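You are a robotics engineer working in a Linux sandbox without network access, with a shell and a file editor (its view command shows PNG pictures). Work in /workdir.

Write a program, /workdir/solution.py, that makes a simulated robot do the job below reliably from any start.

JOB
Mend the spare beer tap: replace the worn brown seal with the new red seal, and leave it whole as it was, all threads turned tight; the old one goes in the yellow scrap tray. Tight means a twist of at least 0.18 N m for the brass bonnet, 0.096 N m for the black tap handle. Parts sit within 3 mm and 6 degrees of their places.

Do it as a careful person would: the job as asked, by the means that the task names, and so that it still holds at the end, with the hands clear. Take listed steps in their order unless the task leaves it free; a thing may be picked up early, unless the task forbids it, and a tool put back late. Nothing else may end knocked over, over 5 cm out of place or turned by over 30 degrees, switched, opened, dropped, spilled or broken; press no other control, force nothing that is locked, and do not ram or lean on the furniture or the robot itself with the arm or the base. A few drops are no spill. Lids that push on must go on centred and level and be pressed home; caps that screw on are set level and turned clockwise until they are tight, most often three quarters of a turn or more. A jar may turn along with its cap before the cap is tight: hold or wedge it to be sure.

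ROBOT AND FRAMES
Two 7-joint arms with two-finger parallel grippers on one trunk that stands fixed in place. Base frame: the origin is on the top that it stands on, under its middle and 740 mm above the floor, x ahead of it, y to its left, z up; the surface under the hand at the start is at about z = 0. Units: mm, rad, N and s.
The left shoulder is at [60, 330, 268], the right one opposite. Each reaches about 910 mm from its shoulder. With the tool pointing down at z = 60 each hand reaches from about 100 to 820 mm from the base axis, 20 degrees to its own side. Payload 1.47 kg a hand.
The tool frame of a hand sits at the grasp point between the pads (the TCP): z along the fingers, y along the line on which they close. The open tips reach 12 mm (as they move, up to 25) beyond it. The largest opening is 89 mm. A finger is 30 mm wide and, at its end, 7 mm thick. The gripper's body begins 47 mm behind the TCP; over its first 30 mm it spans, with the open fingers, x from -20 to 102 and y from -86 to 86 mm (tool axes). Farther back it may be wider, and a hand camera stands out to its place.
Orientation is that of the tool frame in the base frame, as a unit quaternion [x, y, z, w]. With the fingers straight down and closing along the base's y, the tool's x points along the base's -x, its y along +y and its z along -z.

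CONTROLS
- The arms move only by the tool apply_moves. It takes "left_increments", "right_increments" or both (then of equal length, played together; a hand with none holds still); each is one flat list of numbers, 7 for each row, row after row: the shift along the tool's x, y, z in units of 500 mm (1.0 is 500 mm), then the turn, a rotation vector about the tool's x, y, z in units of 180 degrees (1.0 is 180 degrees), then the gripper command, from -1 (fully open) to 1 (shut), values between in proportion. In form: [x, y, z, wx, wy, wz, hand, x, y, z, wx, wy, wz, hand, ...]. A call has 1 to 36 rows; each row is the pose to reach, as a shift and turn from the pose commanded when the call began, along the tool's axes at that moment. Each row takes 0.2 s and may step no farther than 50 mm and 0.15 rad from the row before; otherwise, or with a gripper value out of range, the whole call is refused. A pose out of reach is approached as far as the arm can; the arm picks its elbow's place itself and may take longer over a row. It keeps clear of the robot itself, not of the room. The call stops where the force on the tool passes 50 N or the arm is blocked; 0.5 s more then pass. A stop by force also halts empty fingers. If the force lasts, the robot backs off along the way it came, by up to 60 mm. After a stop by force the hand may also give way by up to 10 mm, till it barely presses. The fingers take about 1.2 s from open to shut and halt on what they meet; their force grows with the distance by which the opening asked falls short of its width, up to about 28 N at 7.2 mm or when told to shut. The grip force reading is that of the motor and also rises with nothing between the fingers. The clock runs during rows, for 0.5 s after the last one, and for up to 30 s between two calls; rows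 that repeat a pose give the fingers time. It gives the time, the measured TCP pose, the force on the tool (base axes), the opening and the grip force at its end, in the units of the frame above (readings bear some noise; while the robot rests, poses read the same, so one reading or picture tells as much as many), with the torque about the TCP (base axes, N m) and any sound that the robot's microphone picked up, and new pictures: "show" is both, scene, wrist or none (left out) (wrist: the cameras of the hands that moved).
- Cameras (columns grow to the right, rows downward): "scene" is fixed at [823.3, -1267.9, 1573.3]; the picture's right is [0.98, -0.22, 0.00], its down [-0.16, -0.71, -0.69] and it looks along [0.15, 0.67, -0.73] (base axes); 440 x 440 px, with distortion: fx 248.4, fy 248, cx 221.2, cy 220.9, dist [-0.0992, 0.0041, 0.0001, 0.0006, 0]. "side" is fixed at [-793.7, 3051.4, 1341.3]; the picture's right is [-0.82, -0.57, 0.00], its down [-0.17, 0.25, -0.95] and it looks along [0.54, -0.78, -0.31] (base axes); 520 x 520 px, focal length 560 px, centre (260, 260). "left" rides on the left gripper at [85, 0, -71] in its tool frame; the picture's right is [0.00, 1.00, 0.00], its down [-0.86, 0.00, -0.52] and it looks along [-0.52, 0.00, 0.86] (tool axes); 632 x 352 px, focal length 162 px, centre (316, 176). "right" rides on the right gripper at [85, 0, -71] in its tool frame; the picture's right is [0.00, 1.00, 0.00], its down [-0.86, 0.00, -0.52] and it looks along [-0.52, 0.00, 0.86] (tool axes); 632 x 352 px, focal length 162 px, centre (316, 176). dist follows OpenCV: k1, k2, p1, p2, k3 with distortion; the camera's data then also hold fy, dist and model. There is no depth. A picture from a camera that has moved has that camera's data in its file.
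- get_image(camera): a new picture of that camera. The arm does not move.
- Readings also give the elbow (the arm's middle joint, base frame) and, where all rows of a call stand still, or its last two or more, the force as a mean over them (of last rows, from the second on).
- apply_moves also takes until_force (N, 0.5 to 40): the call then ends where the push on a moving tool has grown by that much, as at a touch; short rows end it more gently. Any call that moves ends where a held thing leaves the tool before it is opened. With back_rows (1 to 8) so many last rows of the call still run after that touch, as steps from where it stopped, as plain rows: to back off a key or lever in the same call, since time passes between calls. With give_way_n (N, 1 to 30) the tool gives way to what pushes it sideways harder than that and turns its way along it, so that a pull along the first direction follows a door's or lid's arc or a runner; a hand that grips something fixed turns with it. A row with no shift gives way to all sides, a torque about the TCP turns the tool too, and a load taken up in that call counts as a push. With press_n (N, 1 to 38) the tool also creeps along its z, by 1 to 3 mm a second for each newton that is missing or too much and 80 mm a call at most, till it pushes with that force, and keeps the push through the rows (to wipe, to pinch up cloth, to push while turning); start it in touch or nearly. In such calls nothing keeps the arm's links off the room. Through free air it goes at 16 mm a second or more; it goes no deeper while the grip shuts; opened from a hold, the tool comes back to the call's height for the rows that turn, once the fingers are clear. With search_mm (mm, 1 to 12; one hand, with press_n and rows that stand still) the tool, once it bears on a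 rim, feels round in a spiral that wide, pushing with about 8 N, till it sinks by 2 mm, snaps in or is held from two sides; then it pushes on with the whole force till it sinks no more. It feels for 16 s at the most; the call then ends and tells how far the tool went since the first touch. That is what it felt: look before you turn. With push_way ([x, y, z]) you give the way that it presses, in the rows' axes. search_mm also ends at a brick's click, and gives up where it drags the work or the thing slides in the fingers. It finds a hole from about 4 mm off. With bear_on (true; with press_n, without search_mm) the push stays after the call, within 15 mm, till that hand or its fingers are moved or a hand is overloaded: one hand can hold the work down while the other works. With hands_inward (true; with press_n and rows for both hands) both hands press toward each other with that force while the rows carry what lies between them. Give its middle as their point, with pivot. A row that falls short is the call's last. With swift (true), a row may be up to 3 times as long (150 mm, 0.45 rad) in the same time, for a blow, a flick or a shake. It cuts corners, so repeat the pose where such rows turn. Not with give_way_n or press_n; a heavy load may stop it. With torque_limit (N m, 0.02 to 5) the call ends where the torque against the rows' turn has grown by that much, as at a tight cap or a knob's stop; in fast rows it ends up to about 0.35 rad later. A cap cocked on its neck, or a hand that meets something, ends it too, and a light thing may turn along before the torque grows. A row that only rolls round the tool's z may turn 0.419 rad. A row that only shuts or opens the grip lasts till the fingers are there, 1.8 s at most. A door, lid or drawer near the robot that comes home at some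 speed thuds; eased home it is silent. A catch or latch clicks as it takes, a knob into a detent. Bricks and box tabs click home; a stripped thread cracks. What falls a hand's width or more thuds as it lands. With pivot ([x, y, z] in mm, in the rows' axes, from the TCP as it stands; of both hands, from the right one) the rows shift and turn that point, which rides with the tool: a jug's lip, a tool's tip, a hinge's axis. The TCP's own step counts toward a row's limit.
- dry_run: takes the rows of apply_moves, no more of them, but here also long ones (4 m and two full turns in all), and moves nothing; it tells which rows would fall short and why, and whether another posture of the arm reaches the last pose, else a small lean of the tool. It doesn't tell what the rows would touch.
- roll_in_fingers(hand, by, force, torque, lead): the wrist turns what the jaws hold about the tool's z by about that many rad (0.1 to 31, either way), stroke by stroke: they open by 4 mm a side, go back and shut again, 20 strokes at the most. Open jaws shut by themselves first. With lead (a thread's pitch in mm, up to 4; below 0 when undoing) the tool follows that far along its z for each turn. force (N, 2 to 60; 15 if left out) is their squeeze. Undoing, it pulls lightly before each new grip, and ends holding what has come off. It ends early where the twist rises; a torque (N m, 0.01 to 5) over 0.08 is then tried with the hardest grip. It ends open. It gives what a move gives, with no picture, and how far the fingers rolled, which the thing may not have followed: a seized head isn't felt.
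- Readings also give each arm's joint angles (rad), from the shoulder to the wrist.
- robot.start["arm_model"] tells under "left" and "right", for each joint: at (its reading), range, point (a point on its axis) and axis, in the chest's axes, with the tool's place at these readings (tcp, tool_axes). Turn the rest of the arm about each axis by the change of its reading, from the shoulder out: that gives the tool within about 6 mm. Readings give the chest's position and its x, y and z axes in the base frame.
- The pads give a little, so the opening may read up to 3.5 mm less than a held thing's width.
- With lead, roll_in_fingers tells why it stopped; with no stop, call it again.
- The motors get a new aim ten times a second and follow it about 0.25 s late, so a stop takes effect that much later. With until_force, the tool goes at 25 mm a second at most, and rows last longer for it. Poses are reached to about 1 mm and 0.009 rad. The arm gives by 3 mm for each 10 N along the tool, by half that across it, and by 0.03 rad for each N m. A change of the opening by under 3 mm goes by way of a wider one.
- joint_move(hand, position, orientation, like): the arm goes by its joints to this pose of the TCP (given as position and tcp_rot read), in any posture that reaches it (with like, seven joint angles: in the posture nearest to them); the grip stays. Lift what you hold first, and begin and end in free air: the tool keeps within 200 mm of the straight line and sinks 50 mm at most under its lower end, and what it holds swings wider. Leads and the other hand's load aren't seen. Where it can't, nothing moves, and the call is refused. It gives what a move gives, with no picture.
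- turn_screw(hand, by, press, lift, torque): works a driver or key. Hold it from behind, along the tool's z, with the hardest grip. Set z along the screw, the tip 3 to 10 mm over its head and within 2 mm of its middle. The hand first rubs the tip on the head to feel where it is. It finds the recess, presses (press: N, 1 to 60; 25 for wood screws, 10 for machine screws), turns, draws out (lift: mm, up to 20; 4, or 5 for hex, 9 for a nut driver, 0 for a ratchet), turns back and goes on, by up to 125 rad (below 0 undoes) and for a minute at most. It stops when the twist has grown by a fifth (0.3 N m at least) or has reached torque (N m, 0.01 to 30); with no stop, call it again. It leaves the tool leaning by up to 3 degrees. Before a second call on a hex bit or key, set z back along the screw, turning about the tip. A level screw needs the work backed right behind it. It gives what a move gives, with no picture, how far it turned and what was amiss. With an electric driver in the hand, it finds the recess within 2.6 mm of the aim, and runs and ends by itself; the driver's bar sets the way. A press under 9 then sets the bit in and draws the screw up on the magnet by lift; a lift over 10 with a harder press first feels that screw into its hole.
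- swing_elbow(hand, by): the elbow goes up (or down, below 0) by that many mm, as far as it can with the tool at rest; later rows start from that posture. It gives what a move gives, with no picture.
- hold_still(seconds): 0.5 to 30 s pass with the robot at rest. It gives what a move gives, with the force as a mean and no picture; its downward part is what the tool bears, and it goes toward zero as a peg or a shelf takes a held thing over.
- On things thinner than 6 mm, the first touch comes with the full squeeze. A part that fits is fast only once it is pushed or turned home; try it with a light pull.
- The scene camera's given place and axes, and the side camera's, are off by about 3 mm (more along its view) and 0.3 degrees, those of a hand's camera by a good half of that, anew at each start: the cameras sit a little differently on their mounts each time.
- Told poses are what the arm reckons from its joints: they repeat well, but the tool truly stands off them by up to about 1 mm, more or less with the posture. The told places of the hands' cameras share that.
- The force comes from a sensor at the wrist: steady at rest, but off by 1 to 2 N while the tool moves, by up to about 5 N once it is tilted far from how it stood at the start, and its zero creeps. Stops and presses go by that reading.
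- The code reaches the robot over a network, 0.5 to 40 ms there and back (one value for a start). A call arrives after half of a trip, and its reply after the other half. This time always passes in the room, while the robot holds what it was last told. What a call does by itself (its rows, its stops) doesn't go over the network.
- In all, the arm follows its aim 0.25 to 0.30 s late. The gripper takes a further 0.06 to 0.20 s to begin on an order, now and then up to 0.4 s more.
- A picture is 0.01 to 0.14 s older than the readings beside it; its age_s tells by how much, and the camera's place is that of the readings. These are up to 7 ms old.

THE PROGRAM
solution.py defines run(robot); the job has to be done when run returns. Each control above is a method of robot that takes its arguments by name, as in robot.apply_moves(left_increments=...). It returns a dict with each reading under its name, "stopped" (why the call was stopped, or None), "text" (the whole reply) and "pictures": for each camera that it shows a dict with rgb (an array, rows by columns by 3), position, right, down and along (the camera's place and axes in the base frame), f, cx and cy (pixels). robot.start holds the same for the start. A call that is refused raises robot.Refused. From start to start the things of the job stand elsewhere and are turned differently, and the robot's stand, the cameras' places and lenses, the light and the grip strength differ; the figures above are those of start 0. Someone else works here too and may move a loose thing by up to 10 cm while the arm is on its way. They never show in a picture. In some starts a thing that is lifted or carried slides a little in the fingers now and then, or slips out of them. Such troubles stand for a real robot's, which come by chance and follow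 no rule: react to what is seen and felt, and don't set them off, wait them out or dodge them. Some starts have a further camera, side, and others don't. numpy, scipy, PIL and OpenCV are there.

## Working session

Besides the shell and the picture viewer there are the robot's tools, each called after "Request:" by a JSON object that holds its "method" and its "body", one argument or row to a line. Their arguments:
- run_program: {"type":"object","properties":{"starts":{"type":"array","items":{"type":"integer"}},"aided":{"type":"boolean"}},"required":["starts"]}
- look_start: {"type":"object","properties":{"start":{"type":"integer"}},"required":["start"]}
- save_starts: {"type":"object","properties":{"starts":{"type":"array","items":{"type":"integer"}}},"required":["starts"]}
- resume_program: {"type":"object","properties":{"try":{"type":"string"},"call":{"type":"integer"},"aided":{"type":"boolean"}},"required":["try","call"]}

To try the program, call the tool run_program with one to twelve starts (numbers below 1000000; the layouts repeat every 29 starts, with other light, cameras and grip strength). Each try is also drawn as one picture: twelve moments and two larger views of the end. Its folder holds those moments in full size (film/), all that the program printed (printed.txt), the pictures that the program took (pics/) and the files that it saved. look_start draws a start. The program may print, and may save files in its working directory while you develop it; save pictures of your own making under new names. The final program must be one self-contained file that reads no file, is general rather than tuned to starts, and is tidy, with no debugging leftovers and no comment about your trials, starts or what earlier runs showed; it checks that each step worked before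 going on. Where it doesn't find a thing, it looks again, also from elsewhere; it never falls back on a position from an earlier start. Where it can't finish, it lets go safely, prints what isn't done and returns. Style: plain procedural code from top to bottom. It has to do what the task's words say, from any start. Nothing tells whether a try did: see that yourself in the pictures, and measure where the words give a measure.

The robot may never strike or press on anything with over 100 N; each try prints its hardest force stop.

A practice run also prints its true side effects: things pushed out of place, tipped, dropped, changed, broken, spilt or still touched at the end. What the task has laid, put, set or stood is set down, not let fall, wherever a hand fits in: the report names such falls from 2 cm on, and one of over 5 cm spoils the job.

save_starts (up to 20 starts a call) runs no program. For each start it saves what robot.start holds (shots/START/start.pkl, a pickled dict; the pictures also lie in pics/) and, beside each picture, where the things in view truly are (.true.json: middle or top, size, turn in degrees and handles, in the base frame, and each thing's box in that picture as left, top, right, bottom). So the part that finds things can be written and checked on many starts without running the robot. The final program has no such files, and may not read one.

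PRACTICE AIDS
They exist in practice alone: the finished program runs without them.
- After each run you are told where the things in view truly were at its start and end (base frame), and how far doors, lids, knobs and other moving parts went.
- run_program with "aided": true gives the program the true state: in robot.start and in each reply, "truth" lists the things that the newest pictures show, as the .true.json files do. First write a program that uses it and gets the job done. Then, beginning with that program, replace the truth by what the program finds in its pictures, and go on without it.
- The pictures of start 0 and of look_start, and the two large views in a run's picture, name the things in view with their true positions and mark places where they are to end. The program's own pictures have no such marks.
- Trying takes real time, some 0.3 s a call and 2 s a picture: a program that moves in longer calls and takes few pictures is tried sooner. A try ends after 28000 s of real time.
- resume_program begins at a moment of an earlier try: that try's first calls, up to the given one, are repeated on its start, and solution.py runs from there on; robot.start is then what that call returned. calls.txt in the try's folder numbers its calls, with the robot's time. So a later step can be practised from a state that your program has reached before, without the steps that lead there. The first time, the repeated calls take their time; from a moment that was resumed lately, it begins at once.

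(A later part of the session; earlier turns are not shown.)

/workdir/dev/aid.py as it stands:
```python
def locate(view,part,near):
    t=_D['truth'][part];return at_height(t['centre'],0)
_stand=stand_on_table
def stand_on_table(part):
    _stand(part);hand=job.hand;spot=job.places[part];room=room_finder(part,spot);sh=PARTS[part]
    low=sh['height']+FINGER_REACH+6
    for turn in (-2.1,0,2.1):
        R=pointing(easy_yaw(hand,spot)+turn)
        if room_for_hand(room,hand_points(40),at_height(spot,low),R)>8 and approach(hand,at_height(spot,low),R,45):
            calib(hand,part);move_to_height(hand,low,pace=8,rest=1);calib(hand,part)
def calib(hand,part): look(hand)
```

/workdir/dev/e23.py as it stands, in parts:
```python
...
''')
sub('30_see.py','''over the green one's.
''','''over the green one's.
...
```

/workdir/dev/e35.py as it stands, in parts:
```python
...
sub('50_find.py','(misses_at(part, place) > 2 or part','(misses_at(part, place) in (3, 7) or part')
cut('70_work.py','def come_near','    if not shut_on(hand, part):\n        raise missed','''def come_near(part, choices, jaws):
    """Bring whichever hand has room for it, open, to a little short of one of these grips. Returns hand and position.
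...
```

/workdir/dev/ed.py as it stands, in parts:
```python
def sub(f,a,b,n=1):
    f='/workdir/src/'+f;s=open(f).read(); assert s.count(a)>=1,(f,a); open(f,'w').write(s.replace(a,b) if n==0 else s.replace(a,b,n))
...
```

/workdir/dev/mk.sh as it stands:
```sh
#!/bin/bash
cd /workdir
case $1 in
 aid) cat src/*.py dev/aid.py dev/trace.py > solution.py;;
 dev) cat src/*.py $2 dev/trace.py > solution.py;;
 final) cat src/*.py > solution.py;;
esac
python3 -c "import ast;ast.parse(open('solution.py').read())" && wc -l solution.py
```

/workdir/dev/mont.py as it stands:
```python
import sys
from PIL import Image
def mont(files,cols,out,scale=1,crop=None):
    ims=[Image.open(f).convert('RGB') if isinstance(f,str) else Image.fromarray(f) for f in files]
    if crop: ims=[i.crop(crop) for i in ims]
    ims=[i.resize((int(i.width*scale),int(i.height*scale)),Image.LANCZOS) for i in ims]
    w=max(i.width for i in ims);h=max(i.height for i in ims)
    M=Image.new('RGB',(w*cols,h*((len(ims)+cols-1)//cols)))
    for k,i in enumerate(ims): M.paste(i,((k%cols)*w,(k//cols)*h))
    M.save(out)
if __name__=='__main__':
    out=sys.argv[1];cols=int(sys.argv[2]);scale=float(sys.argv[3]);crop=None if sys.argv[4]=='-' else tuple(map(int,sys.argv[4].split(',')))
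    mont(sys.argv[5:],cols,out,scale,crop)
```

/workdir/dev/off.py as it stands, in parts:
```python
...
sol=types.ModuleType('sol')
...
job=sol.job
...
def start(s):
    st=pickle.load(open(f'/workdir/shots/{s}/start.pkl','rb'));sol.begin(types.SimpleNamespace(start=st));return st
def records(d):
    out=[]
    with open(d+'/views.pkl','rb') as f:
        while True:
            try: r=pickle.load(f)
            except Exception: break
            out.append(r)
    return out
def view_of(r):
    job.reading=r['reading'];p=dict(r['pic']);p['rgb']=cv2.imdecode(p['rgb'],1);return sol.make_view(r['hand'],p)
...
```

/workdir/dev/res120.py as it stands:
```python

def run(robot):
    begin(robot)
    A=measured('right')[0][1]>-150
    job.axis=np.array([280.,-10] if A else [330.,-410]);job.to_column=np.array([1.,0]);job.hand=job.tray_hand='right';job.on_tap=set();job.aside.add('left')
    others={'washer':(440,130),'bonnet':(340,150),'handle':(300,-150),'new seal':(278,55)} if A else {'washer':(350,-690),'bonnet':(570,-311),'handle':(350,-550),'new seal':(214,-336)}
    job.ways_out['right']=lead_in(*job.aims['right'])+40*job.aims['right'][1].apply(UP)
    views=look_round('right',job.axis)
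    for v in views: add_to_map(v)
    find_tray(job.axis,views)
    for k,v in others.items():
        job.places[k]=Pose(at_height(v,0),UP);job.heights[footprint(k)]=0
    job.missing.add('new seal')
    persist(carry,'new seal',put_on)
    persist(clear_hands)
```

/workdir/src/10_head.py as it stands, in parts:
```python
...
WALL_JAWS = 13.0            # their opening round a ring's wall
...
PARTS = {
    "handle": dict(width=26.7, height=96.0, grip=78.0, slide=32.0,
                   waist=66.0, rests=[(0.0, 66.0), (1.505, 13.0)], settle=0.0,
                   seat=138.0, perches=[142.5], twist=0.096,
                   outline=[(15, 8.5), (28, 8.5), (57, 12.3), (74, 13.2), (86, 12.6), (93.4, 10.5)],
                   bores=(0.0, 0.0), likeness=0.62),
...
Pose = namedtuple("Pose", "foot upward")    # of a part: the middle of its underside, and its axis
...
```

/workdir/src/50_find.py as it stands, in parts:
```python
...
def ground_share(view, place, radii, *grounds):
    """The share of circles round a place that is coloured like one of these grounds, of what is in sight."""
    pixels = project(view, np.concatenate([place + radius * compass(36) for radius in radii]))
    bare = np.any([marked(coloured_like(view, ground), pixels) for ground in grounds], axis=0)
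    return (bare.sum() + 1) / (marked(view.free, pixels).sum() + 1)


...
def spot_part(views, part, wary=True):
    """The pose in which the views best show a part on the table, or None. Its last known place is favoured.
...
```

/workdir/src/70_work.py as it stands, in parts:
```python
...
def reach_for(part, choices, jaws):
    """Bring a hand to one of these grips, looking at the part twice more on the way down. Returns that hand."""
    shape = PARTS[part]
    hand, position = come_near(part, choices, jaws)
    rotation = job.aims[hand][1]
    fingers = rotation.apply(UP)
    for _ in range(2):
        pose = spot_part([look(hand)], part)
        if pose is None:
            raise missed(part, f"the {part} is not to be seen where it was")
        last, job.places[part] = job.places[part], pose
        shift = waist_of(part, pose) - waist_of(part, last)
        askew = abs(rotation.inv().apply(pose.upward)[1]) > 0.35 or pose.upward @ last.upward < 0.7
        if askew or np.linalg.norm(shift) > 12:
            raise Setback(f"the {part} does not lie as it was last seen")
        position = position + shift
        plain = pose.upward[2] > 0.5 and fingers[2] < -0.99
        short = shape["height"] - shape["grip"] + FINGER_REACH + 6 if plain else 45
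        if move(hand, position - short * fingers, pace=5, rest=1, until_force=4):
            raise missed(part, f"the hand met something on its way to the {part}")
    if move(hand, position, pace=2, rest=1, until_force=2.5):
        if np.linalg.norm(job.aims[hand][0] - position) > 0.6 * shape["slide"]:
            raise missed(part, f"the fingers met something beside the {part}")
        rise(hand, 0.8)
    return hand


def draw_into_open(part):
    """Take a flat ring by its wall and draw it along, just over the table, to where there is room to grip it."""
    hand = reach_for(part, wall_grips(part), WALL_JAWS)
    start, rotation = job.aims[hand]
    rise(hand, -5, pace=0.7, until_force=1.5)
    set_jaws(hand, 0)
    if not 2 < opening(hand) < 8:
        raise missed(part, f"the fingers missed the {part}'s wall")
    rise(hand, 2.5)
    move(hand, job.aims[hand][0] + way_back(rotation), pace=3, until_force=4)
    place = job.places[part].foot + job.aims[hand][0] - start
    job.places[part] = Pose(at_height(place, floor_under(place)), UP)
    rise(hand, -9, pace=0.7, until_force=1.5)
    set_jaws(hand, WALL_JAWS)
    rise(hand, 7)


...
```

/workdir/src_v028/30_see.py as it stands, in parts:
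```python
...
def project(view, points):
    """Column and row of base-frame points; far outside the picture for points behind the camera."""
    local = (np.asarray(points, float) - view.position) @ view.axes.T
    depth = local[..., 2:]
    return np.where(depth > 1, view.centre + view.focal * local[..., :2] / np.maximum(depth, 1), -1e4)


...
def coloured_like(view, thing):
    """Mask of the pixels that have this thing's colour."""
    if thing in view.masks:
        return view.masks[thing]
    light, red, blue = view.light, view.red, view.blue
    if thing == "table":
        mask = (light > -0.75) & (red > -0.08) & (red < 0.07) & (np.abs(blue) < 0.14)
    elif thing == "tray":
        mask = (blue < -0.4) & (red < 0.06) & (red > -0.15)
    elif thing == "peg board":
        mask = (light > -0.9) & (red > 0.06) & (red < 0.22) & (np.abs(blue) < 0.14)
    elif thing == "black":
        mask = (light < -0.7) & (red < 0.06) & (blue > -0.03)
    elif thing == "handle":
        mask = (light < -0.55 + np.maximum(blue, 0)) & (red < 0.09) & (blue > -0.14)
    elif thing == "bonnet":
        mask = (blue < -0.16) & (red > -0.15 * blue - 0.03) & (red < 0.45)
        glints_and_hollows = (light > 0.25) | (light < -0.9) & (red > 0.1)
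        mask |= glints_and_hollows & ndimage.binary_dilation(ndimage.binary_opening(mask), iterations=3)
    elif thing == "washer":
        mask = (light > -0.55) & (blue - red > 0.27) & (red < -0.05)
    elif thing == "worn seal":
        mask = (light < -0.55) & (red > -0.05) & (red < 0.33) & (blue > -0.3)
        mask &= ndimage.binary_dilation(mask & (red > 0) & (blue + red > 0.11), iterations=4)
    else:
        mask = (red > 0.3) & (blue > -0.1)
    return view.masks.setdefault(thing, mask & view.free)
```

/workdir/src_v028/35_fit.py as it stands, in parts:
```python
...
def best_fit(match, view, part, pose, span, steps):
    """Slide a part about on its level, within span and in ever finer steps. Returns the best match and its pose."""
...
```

```bash
cd /workdir; grep -E "draw_into|#####|SPOT" runs/039_start120/trace.txt | grep -v -E "swing_to|withdraw|DRY|None" | cut -c1-190 | sed 's/Mz [-0-9.]*//; s/new seal://; s/pick_up.//; s/draw_into_open/D/; s/array//g' | head -40
```

```text
   SPOT new seal (([260.17, -14.01,   4.  ]), ([0., 0., 1.])) true ([257.0, -12.0, 4.0], 0)
##### Trying again: no hand could get at the new seal.
   SPOT new seal (([254.76, -10.2 ,   4.  ]), ([0., 0., 1.])) true ([257.0, -12.0, 4.0], 0)
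33 PIC r D/reach_for/look true [257.0, -12.0, 4.0] yaw -6.0 tilt 0 in tool [17. -8. 91.]
   SPOT new seal (([259.08, -14.23,   4.  ]), ([0., 0., 1.])) true ([257.0, -12.0, 4.0], 0)
34 416.7 r D/reach_for [269.1, 22.4, 70.8] e -42.8 -90.0 F [-0.5, -0.1, 0.1]  op 13.2 0.0  
35 PIC r D/reach_for/look true [257.0, -12.0, 4.0] yaw -6.0 tilt 0 in tool [ 20.2 -12.1  72.4]
##### Trying again: the new seal is not to be seen where it was.
   SPOT new seal (([254.38, -10.1 ,   4.  ]), ([0., 0., 1.])) true ([257.0, -12.0, 4.0], 0)
   SPOT new seal (([254.82, -13.3 ,   4.  ]), ([0., 0., 1.])) true ([257.0, -12.0, 4.0], 0)
   SPOT new seal (([255.18, -13.25,   4.  ]), ([0., 0., 1.])) true ([257.0, -12.0, 4.0], 0)
##### Trying again: the fingers met something beside the new seal.
   SPOT new seal (([254.94, -10.11,   4.  ]), ([0., 0., 1.])) true ([257.0, -12.0, 4.0], 0)
180 PIC r D/reach_for/look true [257.0, -12.0, 4.0] yaw -6.0 tilt 0 in tool [16.7 -8.8 89.9]
   SPOT new seal (([259.24, -13.79,   4.  ]), ([0., 0., 1.])) true ([257.0, -12.0, 4.0], 0)
181 655.1 r D/reach_for [256.9, 25.7, 86.0] e -34.4 -75.0 F [0.1, 1.0, -0.5]  op 13.2 0.0 TOUCH 
##### Trying again: the hand met something on its way to the new seal.
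   SPOT new seal (([254.99, -10.41,   4.  ]), ([0., 0., 1.])) true ([257.0, -12.0, 4.0], 0)
##### Trying again: the new seal is not to be seen where it was.
   SPOT new seal (([253.64, -10.47,   4.  ]), ([0., 0., 1.])) true ([257.0, -12.0, 4.0], 0)
220 PIC l D/reach_for/look true [257.0, -12.0, 4.0] yaw -6.0 tilt 0 in tool [-17.4   7.1  89.7]
   SPOT new seal (([257.45, -11.67,   4.  ]), ([0., 0., 1.])) true ([257.0, -12.0, 4.0], 0)
221 720.2 l D/reach_for [267.4, 29.4, 67.8] e 47.0 90.1 F [-0.6, -1.1, -0.2]  op 13.2 0.0  
222 PIC l D/reach_for/look true [257.0, -12.0, 4.0] yaw -6.0 tilt 0 in tool [-18.4  10.4  73.8]
##### Trying again: the new seal is not to be seen where it was.
   SPOT new seal (([254.34, -10.44,   4.  ]), ([0., 0., 1.])) true ([257.0, -12.0, 4.0], 0)
##### Trying again: the new seal is not to be seen where it was.
   SPOT new seal (([254.82, -10.52,   4.  ]), ([0., 0., 1.])) true ([257.0, -12.0, 4.0], 0)
369 PIC l D/reach_for/look true [257.0, -12.0, 4.0] yaw -6.0 tilt 0 in tool [-18.5 -12.6  88.9]
   SPOT new seal (([257.57, -12.46,   4.  ]), ([0., 0., 1.])) true ([257.0, -12.0, 4.0], 0)
370 967.5 l D/reach_for [269.6, 28.2, 67.7] e 47.2 60.1 F [-0.8, -0.8, 0.0]  op 13.2 0.0  
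371 PIC l D/reach_for/look true [257.0, -12.0, 4.0] yaw -6.0 tilt 0 in tool [-18.9  -9.4  73.4]
##### Trying again: the new seal is not to be seen where it was.
   SPOT new seal (([254.74, -10.7 ,   4.  ]), ([0., 0., 1.])) true ([257.0, -12.0, 4.0], 0)
##### Trying again: the new seal is not to be seen where it was.
   SPOT new seal (([254.75, -10.06,   4.  ]), ([0., 0., 1.])) true ([257.0, -12.0, 4.0], 0)
454 PIC r D/reach_for/look true [257.0, -12.0, 4.0] yaw -6.0 tilt 0 in tool [17.2 -7.7 90. ]
   SPOT new seal (([259.14, -13.96,   4.  ]), ([0., 0., 1.])) true ([257.0, -12.0, 4.0], 0)
455 1105.5 r D/reach_for [269.6, 22.8, 70.8] e -43.0 -90.2 F [-1.3, -0.4, 0.1]  op 13.2 0.0  
456 PIC r D/reach_for/look true [257.0, -12.0, 4.0] yaw -6.0 tilt 0 in tool [ 20.  -12.6  72.6]
```

```bash
cd /workdir/dev; grep shifts ../runs/031_start12[08]/trace.txt; cat > t44.py <<'E'
from off import *
R={r['n']:r for r in records('/workdir/runs/039_start120')};start(4)
for n in sorted(R)[:4]: view_of(R[n])
ims=[]
for n in (33,35,220,222):
    v=view_of(R[n]);im=v.rgb.copy();im[~v.free]//=2;ims.append(im[130:230,266:366])
mont(ims,4,'/workdir/view/m.png',2.5)
E
python3 t44.py
```

```text
../runs/031_start120/trace.txt:shifts {'right': array([ 3.52, -1.83, -3.6 ]), 'left': array([ 1.37,  1.17, -1.42])} axis [280.  -10.1]
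../runs/031_start128/trace.txt:shifts {'right': array([-0.68,  0.67, -2.6 ]), 'left': array([0., 0., 0.])} axis [ 329.75 -409.59]
```

View /workdir/view/m.png

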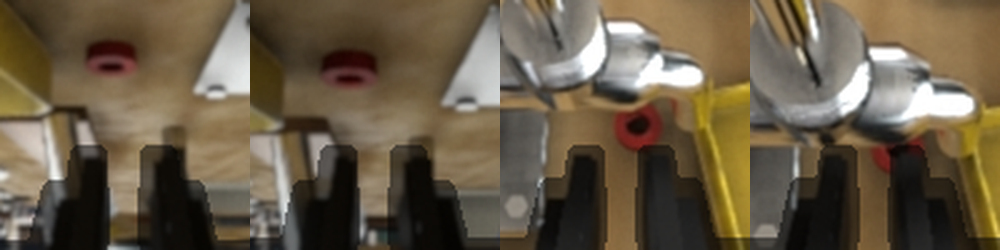

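```bash
cd /workdir/dev; cat > t44.py <<'E'
from off import *
R={r['n']:r for r in records('/workdir/runs/039_start120')};start(4)
for n in sorted(R)[:4]: view_of(R[n])
job.axis=np.array([280.,-10]);job.to_column=np.array([1.,0]);job.tray=types.SimpleNamespace(**R[35]['tray']);job.on_tap=set()
for sh in ([0,0,0],[3.52,-1.83,-3.6]):
  job.camera_shifts['right']=np.array(sh,float)
  for n in (33,35,180,454,456):
    v=view_of(R[n]);last=R[n]['places']['new seal'] if not sh[0] else np.array([257.,-12,0]);job.places['new seal']=sol.Pose(last,sol.UP)
    s,p=sol.best_fit(sol.colour_match,v,'new seal',job.places['new seal'],12,(2,.7))
    print(n,v.position,round(s,2),p.foot,round(sol.ground_share(v,p.foot,(28,40),'table','tray'),2),sol.spot_part([v],'new seal'))
c=sol.project(v,[257,-12,4]).round().astype(int)
for a in (v.red,v.blue): print((a[c[1]-9:c[1]+10:2,c[0]-14:c[0]+15:2]*100).round().astype(int))
E
python3 t44.py
```

```text
33 [265.2 147.5  75.7] 0.9 [259.56 -12.94   0.  ] 0.82 Pose(foot=array([259.08, -14.23,   0.  ]), upward=array([0., 0., 1.]))
35 [269.1 132.5  64.5] 0.68 [258.48 -16.13   0.  ] 0.82 None
180 [226.6 132.3  97.3] 0.94 [259.74 -16.01   0.  ] 0.9 Pose(foot=array([259.24, -13.79,   0.  ]), upward=array([0., 0., 1.]))
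454 [265.  147.   74.8] 0.8 [260.15 -11.26   0.  ] 0.81 Pose(foot=array([259.14, -13.96,   0.  ]), upward=array([0., 0., 1.]))
456 [269.8 133.1  63.9] 0.74 [257.84 -17.26   0.  ] 0.77 Pose(foot=array([259.23, -14.46,   0.  ]), upward=array([0., 0., 1.]))
33 [263.37 152.53  75.95] 0.9 [257.8   -8.85   0.  ] 0.84 Pose(foot=array([257.21,  -9.7 ,   0.  ]), upward=array([0., 0., 1.]))
35 [267.27 137.53  64.75] 0.69 [256.4 -11.2   0. ] 0.78 None
180 [223.54 136.59  98.27] 0.97 [257.1 -13.2   0. ] 0.92 Pose(foot=array([256.6 , -10.89,   0.  ]), upward=array([0., 0., 1.]))
454 [263.18 152.03  75.03] 0.78 [258.4  -7.2   0. ] 0.81 Pose(foot=array([257.3,  -9.6,   0. ]), upward=array([0., 0., 1.]))
456 [267.98 138.13  64.13] 0.8 [256.5  -9.9   0. ] 0.78 Pose(foot=array([257.38, -10.  ,   0.  ]), upward=array([0., 0., 1.]))
[[  3   3   6  10  20  27  29  32  34  28  19  12   8   6   7]
 [  4   6  25  56  80  88  98  98 102 103  79  45  19   9   7]
 [  2  10  55  93  96  97 102 102 103 112 112 100  47  12   6]
 [  1  10  55  80  73  67  67  69  72  82  92 102  51  11   5]
 [  2  10  36  36  32  32  34  34  34  35  39  48  44  13   6]
 [  0  11  27  31  35  45  53  53  51  45  34  30  29  13   5]
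 [  0   7  21  30  38  60  86  94  86  69  44  30  23  11   3]
 [ -1   2   7  14  19  25  30  36  37  34  25  18  11   5   3]
 [ -1  -1   0   1   4   6   6   7   7   6   5   3   3   3   3]
 [ -1  -1  -1  -1  -2  -1  -1  -1  -2  -2  -1   0   0   1   2]]
[[  2   3   4   2  -1  -3  -7  -5  -5  -7  -5  -4  -5  -8  -7]
 [  6   4  -3  -9   1   0  -1   4   4   0 -15 -12  -7  -5  -6]
 [  5   6  -3   5  20  19  19  20  19  12  11  -4 -14  -1  -4]
 [  5   7   3  24  28  27  26  28  29  33  21  11  -5  -1  -3]
 [ 10  11  23  33  35  34  35  34  35  34  31  31  11   1   1]
 [ 11  16  30  34  35  35  34  33  32  33  34  34  26   6   3]
 [ 10  14  24  30  32  32  26  32  25  29  32  30  24  11   4]
 [  8   9  14  18  21  23  23  25  25  25  23  21  15   9   3]
 [  6   7   8  10  11  15  15  15  16  18  16  14   9   4   1]
 [  6   6   8   8   9  10  10  12  12  13  13  11   7   4   3]]
```

```bash
cd /workdir/dev; cat > e36.py <<'E'
from ed import *
sub('30_see.py','''        mask = (red > 0.3) & (blue > -0.1)
''','''        mask = (red > 0.3) & (blue > -0.1)
        sheen = (red > 0.15) & (red + blue > 0.48)
        mask |= sheen & ndimage.binary_dilation(mask & (red > 0.6), iterations=8)
''')
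sub('70_work.py','''    for _ in range(2):
        pose = spot_part([look''','''    for _ in range(2 if jaws > WALL_JAWS else 1):   # narrow jaws hide the part from closer by
        pose = spot_part([look''')
sub('70_work.py','looking at the part twice more on the way down. Returns that hand.','looking at the part again on the way down. Returns that hand.')
E
python3 e36.py; python3 t44.py | head -10 | cut -c1-110; cd ..; sed -i "s/^    views=look_round/    job.camera_shifts={'right':np.array([3.52,-1.83,-3.6] if A else [-.68,.67,-2.6]),'left':np.array([1.37,1.17,-1.42] if A else [0.,0,0])}\n    views=look_round/" dev/res120.py; dev/mk.sh dev dev/res120.py
```

```text
33 [265.2 147.5  75.7] 1.0 [259.68 -15.27   0.  ] 0.88 Pose(foot=array([259.1 , -14.17,   0.  ]), upward=array
35 [269.1 132.5  64.5] 0.98 [259.18 -15.43   0.  ] 0.84 Pose(foot=array([258.88, -14.63,   0.  ]), upward=arra
180 [226.6 132.3  97.3] 1.0 [259.74 -15.41   0.  ] 0.89 Pose(foot=array([259.24, -13.79,   0.  ]), upward=arra
454 [265.  147.   74.8] 1.0 [259.2  -15.61   0.  ] 0.84 Pose(foot=array([259.09, -14.01,   0.  ]), upward=arra
456 [269.8 133.1  63.9] 1.0 [258.89 -14.81   0.  ] 0.78 Pose(foot=array([259.28, -14.31,   0.  ]), upward=arra
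33 [263.37 152.53  75.95] 1.0 [257.8  -10.48   0.  ] 0.85 Pose(foot=array([257.17,  -9.86,   0.  ]), upward=ar
35 [267.27 137.53  64.75] 0.99 [257.1 -11.2   0. ] 0.82 Pose(foot=array([257. , -10.1,   0. ]), upward=array([
180 [223.54 136.59  98.27] 1.0 [256.75 -12.6    0.  ] 0.89 Pose(foot=array([256.55, -10.99,   0.  ]), upward=a
454 [263.18 152.03  75.03] 1.0 [257.45 -10.95   0.  ] 0.84 Pose(foot=array([257.35,  -9.55,   0.  ]), upward=a
456 [267.98 138.13  64.13] 1.0 [257.1  -10.25   0.  ] 0.78 Pose(foot=array([257.38, -10.05,   0.  ]), upward=a
1635 solution.py
```

Request:
{"method": "resume_program", "body": {
  "try": "028_start120",
  "call": 200,
  "aided": true
}}

```text
start 120: the program ran to its end; ended at 536 s after 109 calls; force stops 0; side effects: none; picture: runs/040_start120/film.png
truly, at the start (base frame, mm): new red seal middle [278.0, 55.0, 4.0], turned -3.0 degrees; brass bonnet middle [280.0, -10.0, 114.0], turned -90.0 degrees; black tap handle middle [280.0, -10.0, 186.0], turned -90.0 degrees; scrap tray top [166.0, 11.0, 4.0], turned -169.0 degrees
truly, at the end (base frame, mm): brass bonnet middle [340.0, 150.0, 14.0], turned -167.0 degrees; black tap handle middle [300.0, -150.0, 48.0], turned -138.0 degrees; scrap tray top [166.0, 11.0, 4.0], turned -169.0 degrees; blue salt shaker middle [180.0, 705.0, 32.0], turned -90.0 degrees; clear globe middle [180.0, -610.0, 46.0], turned -90.0 degrees; red vendor lid middle [180.0, -785.0, 16.0], turned -90.0 degrees; peanut vendor leaflet middle [409.0, -700.0, 133.0], turned -90.0 degrees; boiled egg middle [338.0, 796.0, 35.0], turned -90.0 degrees; pulp egg flat middle [270.0, 830.0, 9.0], turned -90.0 degrees; black gasket middle [-10.0, -785.0, 4.0], turned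 -90.0 degrees; silver top ring middle [-10.0, -610.0, 6.0], turned -90.0 degrees
Trying again: no hand could get at the new seal.
Trying again: the new seal needs a better grip for the tap.
```

```bash
cd /workdir; grep -E "draw_into|#####|SPOT" runs/040_start120/trace.txt | grep -v -E "swing_to|withdraw|DRY|None" | cut -c1-190 | sed 's/Mz [-0-9.]*//; s/new seal://; s/pick_up.//; s/draw_into_open/D/; s/array//g' | head -24
```

```text
   SPOT new seal (([257.63, -11.95,   4.  ]), ([0., 0., 1.])) true ([257.0, -12.0, 4.0], 0)
##### Trying again: no hand could get at the new seal.
   SPOT new seal (([256.75, -12.48,   4.  ]), ([0., 0., 1.])) true ([257.0, -12.0, 4.0], 0)
33 PIC r D/reach_for/look true [257.0, -12.0, 4.0] yaw -6.0 tilt 0 in tool [ 18.7 -10.   89.1]
   SPOT new seal (([257.35,  -9.83,   4.  ]), ([0., 0., 1.])) true ([257.0, -12.0, 4.0], 0)
34 416.6 r D/reach_for [267.2, 27.0, 70.8] e -43.1 -90.0 F [-0.5, 0.0, 0.1]  op 13.2 0.1  
35 422.0 r D/reach_for [266.7, -3.8, 38.1] e -43.1 -89.9 F [-0.3, 0.2, 0.1]  op 13.2 0.0  
36 424.1 r D [267.0, -3.7, 32.9] e -43.1 -90.0 F [-0.5, -0.2, 0.7]  op 13.2 0.0  
37 425.5 r D/set_jaws [266.9, -3.6, 33.2] e -43.2 -89.9 F [-1.3, 0.3, 1.6]  op 4.8 26.5  
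38 426.2 r D [267.3, -3.5, 35.5] e -43.1 -89.9 F [-0.4, 0.3, 0.2]  op 4.8 26.3  
39 429.8 r D [267.6, 41.4, 35.5] e -43.2 -89.9 F [-0.5, -0.1, 0.0]  op 4.8 26.7  
40 431.4 r D [267.7, 41.5, 33.2] e -43.1 -90.0 F [-0.4, 0.1, 0.5]  op 4.8 25.8 TOUCH 
41 432.4 r D/set_jaws [267.6, 41.5, 33.1] e -43.2 -89.9 F [-0.5, 0.2, 0.2]  op 12.7 0.1  
42 433.1 r D [267.1, 41.2, 39.7] e -43.2 -89.9 F [-0.4, 0.3, 0.1]  op 12.7 0.0  
   SPOT new seal (([258.55,  38.77,   4.  ]), ([0., 0., 1.])) true ([259.0, 36.0, 4.0], 0)
   SPOT new seal (([258.64,  38.78,   4.  ]), ([0., 0., 1.])) true ([259.0, 36.0, 4.0], 0)
##### Trying again: the new seal needs a better grip for the tap.
   SPOT new seal (([ 320.51, -269.42,    4.  ]), ([0., 0., 1.])) true ([321.0, -267.0, 4.0], 0)
   SPOT new seal (([ 321.03, -267.98,    4.  ]), ([0., 0., 1.])) true ([321.0, -267.0, 4.0], 0)
   SPOT new seal (([ 320.87, -267.75,    4.  ]), ([0., 0., 1.])) true ([321.0, -267.0, 4.0], 0)
```

```bash
cd /workdir; cat > dev/force_wall.py <<'E'

_pick_up=pick_up;_drawn=set()
def pick_up(part):
    if 'twist' not in PARTS[part] and part not in _drawn and part not in job.missing and job.places[part].upward[2]>.5:
        _drawn.add(part);draw_into_open(part)
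    _pick_up(part)
E
dev/mk.sh dev dev/force_wall.py
```

```text
1625 solution.py
```

Request:
{"method": "run_program", "body": {
  "starts": [141,142,143,144,145,146,147,148,149,150,155,162],
  "aided": true
}}

```text
start 141: the program ran to its end; ended at 822 s after 461 calls; force stops 0; side effects: none; picture: runs/041_start141/film.png
truly, at the start (base frame, mm): new red seal middle [326.0, 2.0, 4.0], turned -50.0 degrees; brass bonnet middle [280.0, 90.0, 114.0], turned -90.0 degrees; black tap handle middle [280.0, 90.0, 186.0], turned -90.0 degrees; scrap tray top [250.0, 269.0, 4.0], turned -96.0 degrees; beer tap leaflet middle [485.0, -71.0, 133.0], turned -90.0 degrees
truly, at the end (base frame, mm): new red seal middle [280.0, 90.0, 112.0], turned 49.0 degrees; brass bonnet middle [280.0, 90.0, 114.0], turned -49.0 degrees; black tap handle middle [280.0, 90.0, 186.0], turned -30.0 degrees; scrap tray top [250.0, 269.0, 4.0], turned -96.0 degrees; blue salt shaker middle [180.0, 805.0, 32.0], turned -90.0 degrees; red vendor lid middle [180.0, -685.0, 16.0], turned -90.0 degrees; egg stand foot middle [300.0, 670.0, 65.0], turned -90.0 degrees; peanut vendor leaflet middle [409.0, -600.0, 133.0], turned -90.0 degrees; clear globe middle [180.0, -510.0, 46.0], turned -90.0 degrees; boiled egg middle [338.0, 896.0, 35.0], turned -90.0 degrees; black gasket middle [-10.0, -685.0, 4.0], turned -90.0 degrees; short brass stem middle [180.0, 535.0, 17.0], turned -90.0 degrees; pulp egg flat middle [270.0, 930.0, 9.0], turned -90.0 degrees
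Trying again: the washer needs a better grip for the tap.
The bonnet is tight: it bore 0.38 N m.
The handle is tight: it bore 0.27 N m.
The tap is mended.

start 142: the program ran to its end; ended at 848 s after 480 calls; force stops 0; side effects: none; picture: runs/041_start142/film.png
truly, at the start (base frame, mm): new red seal middle [121.0, 86.0, 4.0], turned -145.0 degrees; brass bonnet middle [280.0, -110.0, 114.0], turned -90.0 degrees; black tap handle middle [280.0, -110.0, 186.0], turned -90.0 degrees; scrap tray top [269.0, 61.0, 4.0], turned 130.0 degrees; yellow scrap tray middle [269.0, 61.0, 13.0], turned 130.0 degrees
truly, at the end (base frame, mm): white lever washer middle [281.0, -110.0, 120.0], turned -57.0 degrees; black tap handle middle [280.0, -110.0, 186.0], turned -30.0 degrees; scrap tray top [269.0, 61.0, 4.0], turned 130.0 degrees; clear globe middle [180.0, -710.0, 46.0], turned -90.0 degrees; blue salt shaker middle [180.0, 605.0, 32.0], turned -90.0 degrees; peanut vendor leaflet middle [409.0, -800.0, 133.0], turned -90.0 degrees; boiled egg middle [338.0, 696.0, 35.0], turned -90.0 degrees; pulp egg flat middle [270.0, 730.0, 9.0], turned -90.0 degrees; red vendor lid middle [180.0, -885.0, 16.0], turned -90.0 degrees; silver top ring middle [-10.0, -710.0, 6.0], turned -90.0 degrees
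Trying again: the washer needs a better grip for the tap.
The bonnet is tight: it bore 0.41 N m.
The handle is tight: it bore 0.20 N m.
The tap is mended.

start 143: the program ran to its end; ended at 815 s after 459 calls; force stops 0; side effects: none; picture: runs/041_start143/film.png
truly, at the start (base frame, mm): new red seal middle [268.0, 199.0, 4.0], turned -101.0 degrees; brass bonnet middle [330.0, -10.0, 114.0], turned -90.0 degrees; black tap handle middle [330.0, -10.0, 186.0], turned -90.0 degrees; scrap tray top [266.0, 70.0, 4.0], turned -77.0 degrees; brass salt holder middle [230.0, 295.0, 18.0], turned -90.0 degrees; beer tap leaflet middle [606.0, -221.0, 133.0], turned -89.0 degrees; yellow scrap tray middle [266.0, 70.0, 13.0], turned -77.0 degrees; long black stem middle [230.0, 370.0, 23.0], turned -90.0 degrees; egg carrier middle [380.0, 360.0, 9.0], turned -90.0 degrees; peg board middle [260.0, -185.0, 10.0], turned -90.0 degrees
truly, at the end (base frame, mm): brass bonnet middle [330.0, -10.0, 114.0], turned 129.0 degrees; black tap handle middle [330.0, -10.0, 186.0], turned -33.0 degrees; scrap tray top [266.0, 70.0, 4.0], turned -77.0 degrees; blue salt shaker middle [230.0, 705.0, 32.0], turned -90.0 degrees; clear globe middle [230.0, -610.0, 46.0], turned -90.0 degrees; red vendor lid middle [230.0, -785.0, 16.0], turned -90.0 degrees; black gasket middle [40.0, -785.0, 4.0], turned -90.0 degrees; boiled egg middle [388.0, 796.0, 35.0], turned -90.0 degrees; pulp egg flat middle [320.0, 830.0, 9.0], turned -90.0 degrees; peanut vendor leaflet middle [459.0, -700.0, 133.0], turned -90.0 degrees; silver top ring middle [40.0, -610.0, 6.0], turned -90.0 degrees
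Trying again: the bonnet slipped out of the fingers.
Trying again: the fingers missed the new seal's wall.
The bonnet is tight: it bore 0.39 N m.
The handle is tight: it bore 0.35 N m.
The tap is mended.

start 144: the program ran to its end; ended at 789 s after 443 calls; force stops 0; side effects: none; picture: runs/041_start144/film.png
truly, at the start (base frame, mm): new red seal middle [233.0, 117.0, 4.0], turned 135.0 degrees; brass bonnet middle [330.0, -110.0, 114.0], turned -90.0 degrees; black tap handle middle [330.0, -110.0, 186.0], turned -90.0 degrees; scrap tray top [339.0, 37.0, 4.0], turned 156.0 degrees; beer tap leaflet middle [570.0, -334.0, 133.0], turned -100.0 degrees; peg board middle [260.0, -285.0, 10.0], turned -90.0 degrees
truly, at the end (base frame, mm): new red seal middle [330.0, -110.0, 112.0], turned 67.0 degrees; brass bonnet middle [330.0, -110.0, 114.0], turned -43.0 degrees; black tap handle middle [330.0, -110.0, 186.0], turned -30.0 degrees; scrap tray top [340.0, 37.0, 4.0], turned 156.0 degrees; clear globe middle [230.0, -710.0, 46.0], turned -90.0 degrees; silver top ring middle [40.0, -710.0, 6.0], turned -90.0 degrees; red vendor lid middle [230.0, -885.0, 16.0], turned -90.0 degrees; pulp egg flat middle [320.0, 730.0, 9.0], turned -90.0 degrees; boiled egg middle [388.0, 696.0, 35.0], turned -90.0 degrees; peanut vendor leaflet middle [459.0, -800.0, 133.0], turned -90.0 degrees; black gasket middle [40.0, -885.0, 4.0], turned -90.0 degrees
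Trying again: stopped in row 4 (right hand): the held thing left the tool; the commanded pose is now the measured one.
The bonnet is tight: it bore 0.43 N m.
The handle is tight: it bore 0.40 N m.
The tap is mended.

start 145: the program ran to its end; ended at 778 s after 423 calls; force stops 0; side effects: none; picture: runs/041_start145/film.png
truly, at the start (base frame, mm): new red seal middle [410.0, 71.0, 4.0], turned 17.0 degrees; brass bonnet middle [330.0, -110.0, 114.0], turned -90.0 degrees; black tap handle middle [330.0, -110.0, 186.0], turned -90.0 degrees; scrap tray top [186.0, -85.0, 4.0], turned -86.0 degrees; brass salt holder middle [230.0, 195.0, 18.0], turned -90.0 degrees; yellow scrap tray middle [186.0, -85.0, 13.0], turned -86.0 degrees; long black stem middle [230.0, 270.0, 23.0], turned -90.0 degrees
truly, at the end (base frame, mm): brass bonnet middle [330.0, -110.0, 114.0], turned -33.0 degrees; black tap handle middle [330.0, -110.0, 186.0], turned -31.0 degrees; worn brown seal middle [182.0, -86.0, 8.0], turned 90.0 degrees; scrap tray top [186.0, -85.0, 4.0], turned -86.0 degrees; clear globe middle [230.0, -710.0, 46.0], turned -90.0 degrees; silver top ring middle [40.0, -710.0, 6.0], turned -90.0 degrees; red vendor lid middle [230.0, -885.0, 16.0], turned -90.0 degrees; pulp egg flat middle [320.0, 730.0, 9.0], turned -90.0 degrees; peanut vendor leaflet middle [459.0, -800.0, 133.0], turned -90.0 degrees; boiled egg middle [388.0, 696.0, 35.0], turned -90.0 degrees; black gasket middle [40.0, -885.0, 4.0], turned -90.0 degrees
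The bonnet is tight: it bore 0.36 N m.
The handle is tight: it bore 0.33 N m.
The tap is mended.

start 146: the program ran to its end; ended at 996 s after 581 calls; force stops 0; side effects: none; picture: runs/041_start146/film.png
truly, at the start (base frame, mm): new red seal middle [328.0, 114.0, 4.0], turned 89.0 degrees; brass bonnet middle [330.0, -110.0, 114.0], turned -90.0 degrees; black tap handle middle [330.0, -110.0, 186.0], turned -90.0 degrees; scrap tray top [476.0, 43.0, 4.0], turned -66.0 degrees; yellow scrap tray middle [476.0, 43.0, 13.0], turned -66.0 degrees
truly, at the end (base frame, mm): brass bonnet middle [330.0, -110.0, 114.0], turned -66.0 degrees; black tap handle middle [330.0, -110.0, 186.0], turned -48.0 degrees; worn brown seal middle [479.0, 44.0, 8.0], turned -68.0 degrees; scrap tray top [476.0, 42.0, 4.0], turned -66.0 degrees; clear globe middle [230.0, -710.0, 46.0], turned -90.0 degrees; blue salt shaker middle [230.0, 605.0, 32.0], turned -90.0 degrees; silver top ring middle [40.0, -710.0, 6.0], turned -90.0 degrees; red vendor lid middle [230.0, -885.0, 16.0], turned -90.0 degrees; pulp egg flat middle [320.0, 730.0, 9.0], turned -90.0 degrees; peanut vendor leaflet middle [459.0, -800.0, 133.0], turned -90.0 degrees; boiled egg middle [388.0, 696.0, 35.0], turned -90.0 degrees; black gasket middle [40.0, -885.0, 4.0], turned -90.0 degrees
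Trying again: the washer slipped out of the fingers.
Trying again: the left hand could not reach.
Trying again: the left hand could not reach.
Trying again: the fingers met something beside the washer.
Trying again: the fingers met something beside the washer.
Trying again: the bonnet slipped out of the fingers.
The bonnet is tight: it bore 0.37 N m.
The handle is tight: it bore 0.23 N m.
The tap is mended.

start 147: the program ran to its end; ended at 791 s after 439 calls; force stops 0; side effects: none; picture: runs/041_start147/film.png
truly, at the start (base frame, mm): new red seal middle [394.0, 39.0, 4.0], turned 112.0 degrees; brass bonnet middle [280.0, -60.0, 114.0], turned -90.0 degrees; black tap handle middle [280.0, -60.0, 186.0], turned -90.0 degrees; scrap tray top [223.0, 78.0, 4.0], turned -56.0 degrees; beer tap leaflet middle [530.0, -272.0, 133.0], turned -90.0 degrees; peg board middle [210.0, -235.0, 10.0], turned -90.0 degrees
truly, at the end (base frame, mm): brass bonnet middle [280.0, -60.0, 114.0], turned -52.0 degrees; black tap handle middle [280.0, -60.0, 186.0], turned -30.0 degrees; worn brown seal middle [227.0, 78.0, 8.0], turned -60.0 degrees; scrap tray top [223.0, 78.0, 4.0], turned -56.0 degrees; clear globe middle [180.0, -660.0, 46.0], turned -90.0 degrees; red vendor lid middle [180.0, -835.0, 16.0], turned -90.0 degrees; peanut vendor leaflet middle [409.0, -750.0, 133.0], turned -90.0 degrees; boiled egg middle [338.0, 746.0, 35.0], turned -90.0 degrees; pulp egg flat middle [270.0, 780.0, 9.0], turned -90.0 degrees; silver top ring middle [-10.0, -660.0, 6.0], turned -90.0 degrees; black gasket middle [-10.0, -835.0, 4.0], turned -90.0 degrees
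The bonnet is tight: it bore 0.39 N m.
The handle is tight: it bore 0.24 N m.
The tap is mended.

start 148: the program ran to its end; ended at 803 s after 445 calls; force stops 0; side effects: none; picture: runs/041_start148/film.png
truly, at the start (base frame, mm): new red seal middle [247.0, 132.0, 4.0], turned 33.0 degrees; brass bonnet middle [330.0, 40.0, 114.0], turned -90.0 degrees; black tap handle middle [330.0, 40.0, 186.0], turned -90.0 degrees; scrap tray top [396.0, 200.0, 4.0], turned 104.0 degrees; beer tap leaflet middle [594.0, -175.0, 133.0], turned -86.0 degrees
truly, at the end (base frame, mm): brass bonnet middle [330.0, 40.0, 114.0], turned 50.0 degrees; black tap handle middle [330.0, 40.0, 186.0], turned -26.0 degrees; worn brown seal middle [400.0, 198.0, 8.0], turned -82.0 degrees; scrap tray top [396.0, 200.0, 4.0], turned 104.0 degrees; blue salt shaker middle [230.0, 755.0, 32.0], turned -90.0 degrees; red vendor lid middle [230.0, -735.0, 16.0], turned -90.0 degrees; clear globe middle [230.0, -560.0, 46.0], turned -90.0 degrees; black gasket middle [40.0, -735.0, 4.0], turned -90.0 degrees; boiled egg middle [388.0, 846.0, 35.0], turned -90.0 degrees; peanut vendor leaflet middle [459.0, -650.0, 133.0], turned -90.0 degrees; pulp egg flat middle [320.0, 880.0, 9.0], turned -90.0 degrees
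Trying again: the bonnet slipped out of the fingers.
The bonnet is tight: it bore 0.36 N m.
The handle is tight: it bore 0.35 N m.
The tap is mended.

start 149: the program ran to its end; ended at 829 s after 473 calls; force stops 1, the hardest at 50 N; side effects: none; picture: runs/041_start149/film.png
truly, at the start (base frame, mm): new red seal middle [278.0, 55.0, 4.0], turned -3.0 degrees; brass bonnet middle [280.0, -10.0, 114.0], turned -90.0 degrees; black tap handle middle [280.0, -10.0, 186.0], turned -90.0 degrees; scrap tray top [166.0, 11.0, 4.0], turned -169.0 degrees; beer tap leaflet middle [507.0, -175.0, 133.0], turned -84.0 degrees
truly, at the end (base frame, mm): new red seal middle [280.0, -10.0, 112.0], turned -79.0 degrees; brass bonnet middle [280.0, -10.0, 114.0], turned -38.0 degrees; black tap handle middle [280.0, -10.0, 186.0], turned -29.0 degrees; scrap tray top [166.0, 11.0, 4.0], turned -169.0 degrees; blue salt shaker middle [180.0, 705.0, 32.0], turned -90.0 degrees; clear globe middle [180.0, -610.0, 46.0], turned -90.0 degrees; red vendor lid middle [180.0, -785.0, 16.0], turned -90.0 degrees; peanut vendor leaflet middle [409.0, -700.0, 133.0], turned -90.0 degrees; boiled egg middle [338.0, 796.0, 35.0], turned -90.0 degrees; pulp egg flat middle [270.0, 830.0, 9.0], turned -90.0 degrees; black gasket middle [-10.0, -785.0, 4.0], turned -90.0 degrees; silver top ring middle [-10.0, -610.0, 6.0], turned -90.0 degrees
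Trying again: the bonnet slipped out of the fingers.
Trying again: stopped in row 1 (right hand): the force on the tool passed its limit at 50 N (the readings are from after the stop); the commanded pose is now the measured one.
Trying again: the bonnet slipped out of the fingers.
The bonnet is tight: it bore 0.37 N m.
The handle is tight: it bore 0.22 N m.
The tap is mended.

start 150: the program ran to its end; ended at 797 s after 464 calls; force stops 0; side effects: none; picture: runs/041_start150/film.png
truly, at the start (base frame, mm): new red seal middle [391.0, 47.0, 4.0], turned -45.0 degrees; brass bonnet middle [330.0, -60.0, 114.0], turned -90.0 degrees; black tap handle middle [330.0, -60.0, 186.0], turned -90.0 degrees; scrap tray top [497.0, 93.0, 4.0], turned -87.0 degrees; beer tap leaflet middle [605.0, -231.0, 133.0], turned -92.0 degrees; peg board middle [260.0, -235.0, 10.0], turned -90.0 degrees
truly, at the end (base frame, mm): brass bonnet middle [330.0, -60.0, 114.0], turned -44.0 degrees; black tap handle middle [330.0, -60.0, 186.0], turned -30.0 degrees; worn brown seal middle [498.0, 93.0, 8.0], turned -90.0 degrees; scrap tray top [497.0, 93.0, 4.0], turned -87.0 degrees; clear globe middle [230.0, -660.0, 46.0], turned -90.0 degrees; red vendor lid middle [230.0, -835.0, 16.0], turned -90.0 degrees; silver top ring middle [40.0, -660.0, 6.0], turned -90.0 degrees; black gasket middle [40.0, -835.0, 4.0], turned -90.0 degrees; peanut vendor leaflet middle [459.0, -750.0, 133.0], turned -90.0 degrees
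The bonnet is tight: it bore 0.39 N m.
The handle is tight: it bore 0.23 N m.
The tap is mended.

start 155: the program ran to its end; ended at 788 s after 439 calls; force stops 0; side effects: none; picture: runs/041_start155/film.png
truly, at the start (base frame, mm): new red seal middle [320.0, -10.0, 4.0], turned 10.0 degrees; brass bonnet middle [330.0, 40.0, 114.0], turned -90.0 degrees; black tap handle middle [330.0, 40.0, 186.0], turned -90.0 degrees; scrap tray top [307.0, 124.0, 4.0], turned -141.0 degrees
truly, at the end (base frame, mm): brass bonnet middle [330.0, 40.0, 114.0], turned -60.0 degrees; black tap handle middle [330.0, 40.0, 186.0], turned -31.0 degrees; worn brown seal middle [310.0, 125.0, 8.0], turned 29.0 degrees; scrap tray top [307.0, 124.0, 4.0], turned -141.0 degrees; red vendor lid middle [230.0, -735.0, 16.0], turned -90.0 degrees; clear globe middle [230.0, -560.0, 46.0], turned -90.0 degrees; black gasket middle [40.0, -735.0, 4.0], turned -90.0 degrees; peanut vendor leaflet middle [459.0, -650.0, 133.0], turned -90.0 degrees; pulp egg flat middle [320.0, 880.0, 9.0], turned -90.0 degrees
The bonnet is tight: it bore 0.45 N m.
The handle is tight: it bore 0.29 N m.
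The tap is mended.

start 162: the program ran to its end; ended at 1538 s after 937 calls; force stops 0; side effects: none; picture: runs/041_start162/film.png
truly, at the start (base frame, mm): new red seal middle [297.0, -228.0, 4.0], turned -177.0 degrees; brass bonnet middle [330.0, -210.0, 114.0], turned -90.0 degrees; black tap handle middle [330.0, -210.0, 186.0], turned -90.0 degrees; scrap tray top [146.0, -78.0, 4.0], turned 61.0 degrees; beer tap leaflet middle [524.0, -446.0, 133.0], turned -103.0 degrees; peg board middle [260.0, -385.0, 10.0], turned -90.0 degrees; brass salt holder middle [230.0, 95.0, 18.0], turned -90.0 degrees
truly, at the end (base frame, mm): new red seal middle [330.0, -210.0, 112.0], turned -62.0 degrees; brass bonnet middle [330.0, -210.0, 114.0], turned -56.0 degrees; black tap handle middle [330.0, -210.0, 186.0], turned -30.0 degrees; worn brown seal middle [147.0, -75.0, 8.0], turned -151.0 degrees; scrap tray top [146.0, -78.0, 4.0], turned 61.0 degrees; clear globe middle [230.0, -810.0, 46.0], turned -90.0 degrees; silver top ring middle [40.0, -810.0, 6.0], turned -90.0 degrees; pulp egg flat middle [320.0, 630.0, 9.0], turned -90.0 degrees; blue salt shaker middle [230.0, 505.0, 32.0], turned -90.0 degrees
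Trying again: the fingers met something beside the new seal.
Trying again: the fingers met something beside the new seal.
Trying again: the hand met something on its way to the new seal.
Trying again: the hand met something on its way to the new seal.
Trying again: the new seal caught on something as it was lifted.
Trying again: the new seal is not to be seen where it was.
Trying again: the new seal caught on something as it was lifted.
Trying again: the fingers met something beside the new seal.
Trying again: the new seal needs a better grip for the tap.
Trying again: the washer slipped out of the fingers.
Trying again: the washer does not lie as it was last seen.
The bonnet is tight: it bore 0.40 N m.
The handle is tight: it bore 0.24 N m.
The tap is mended.
```

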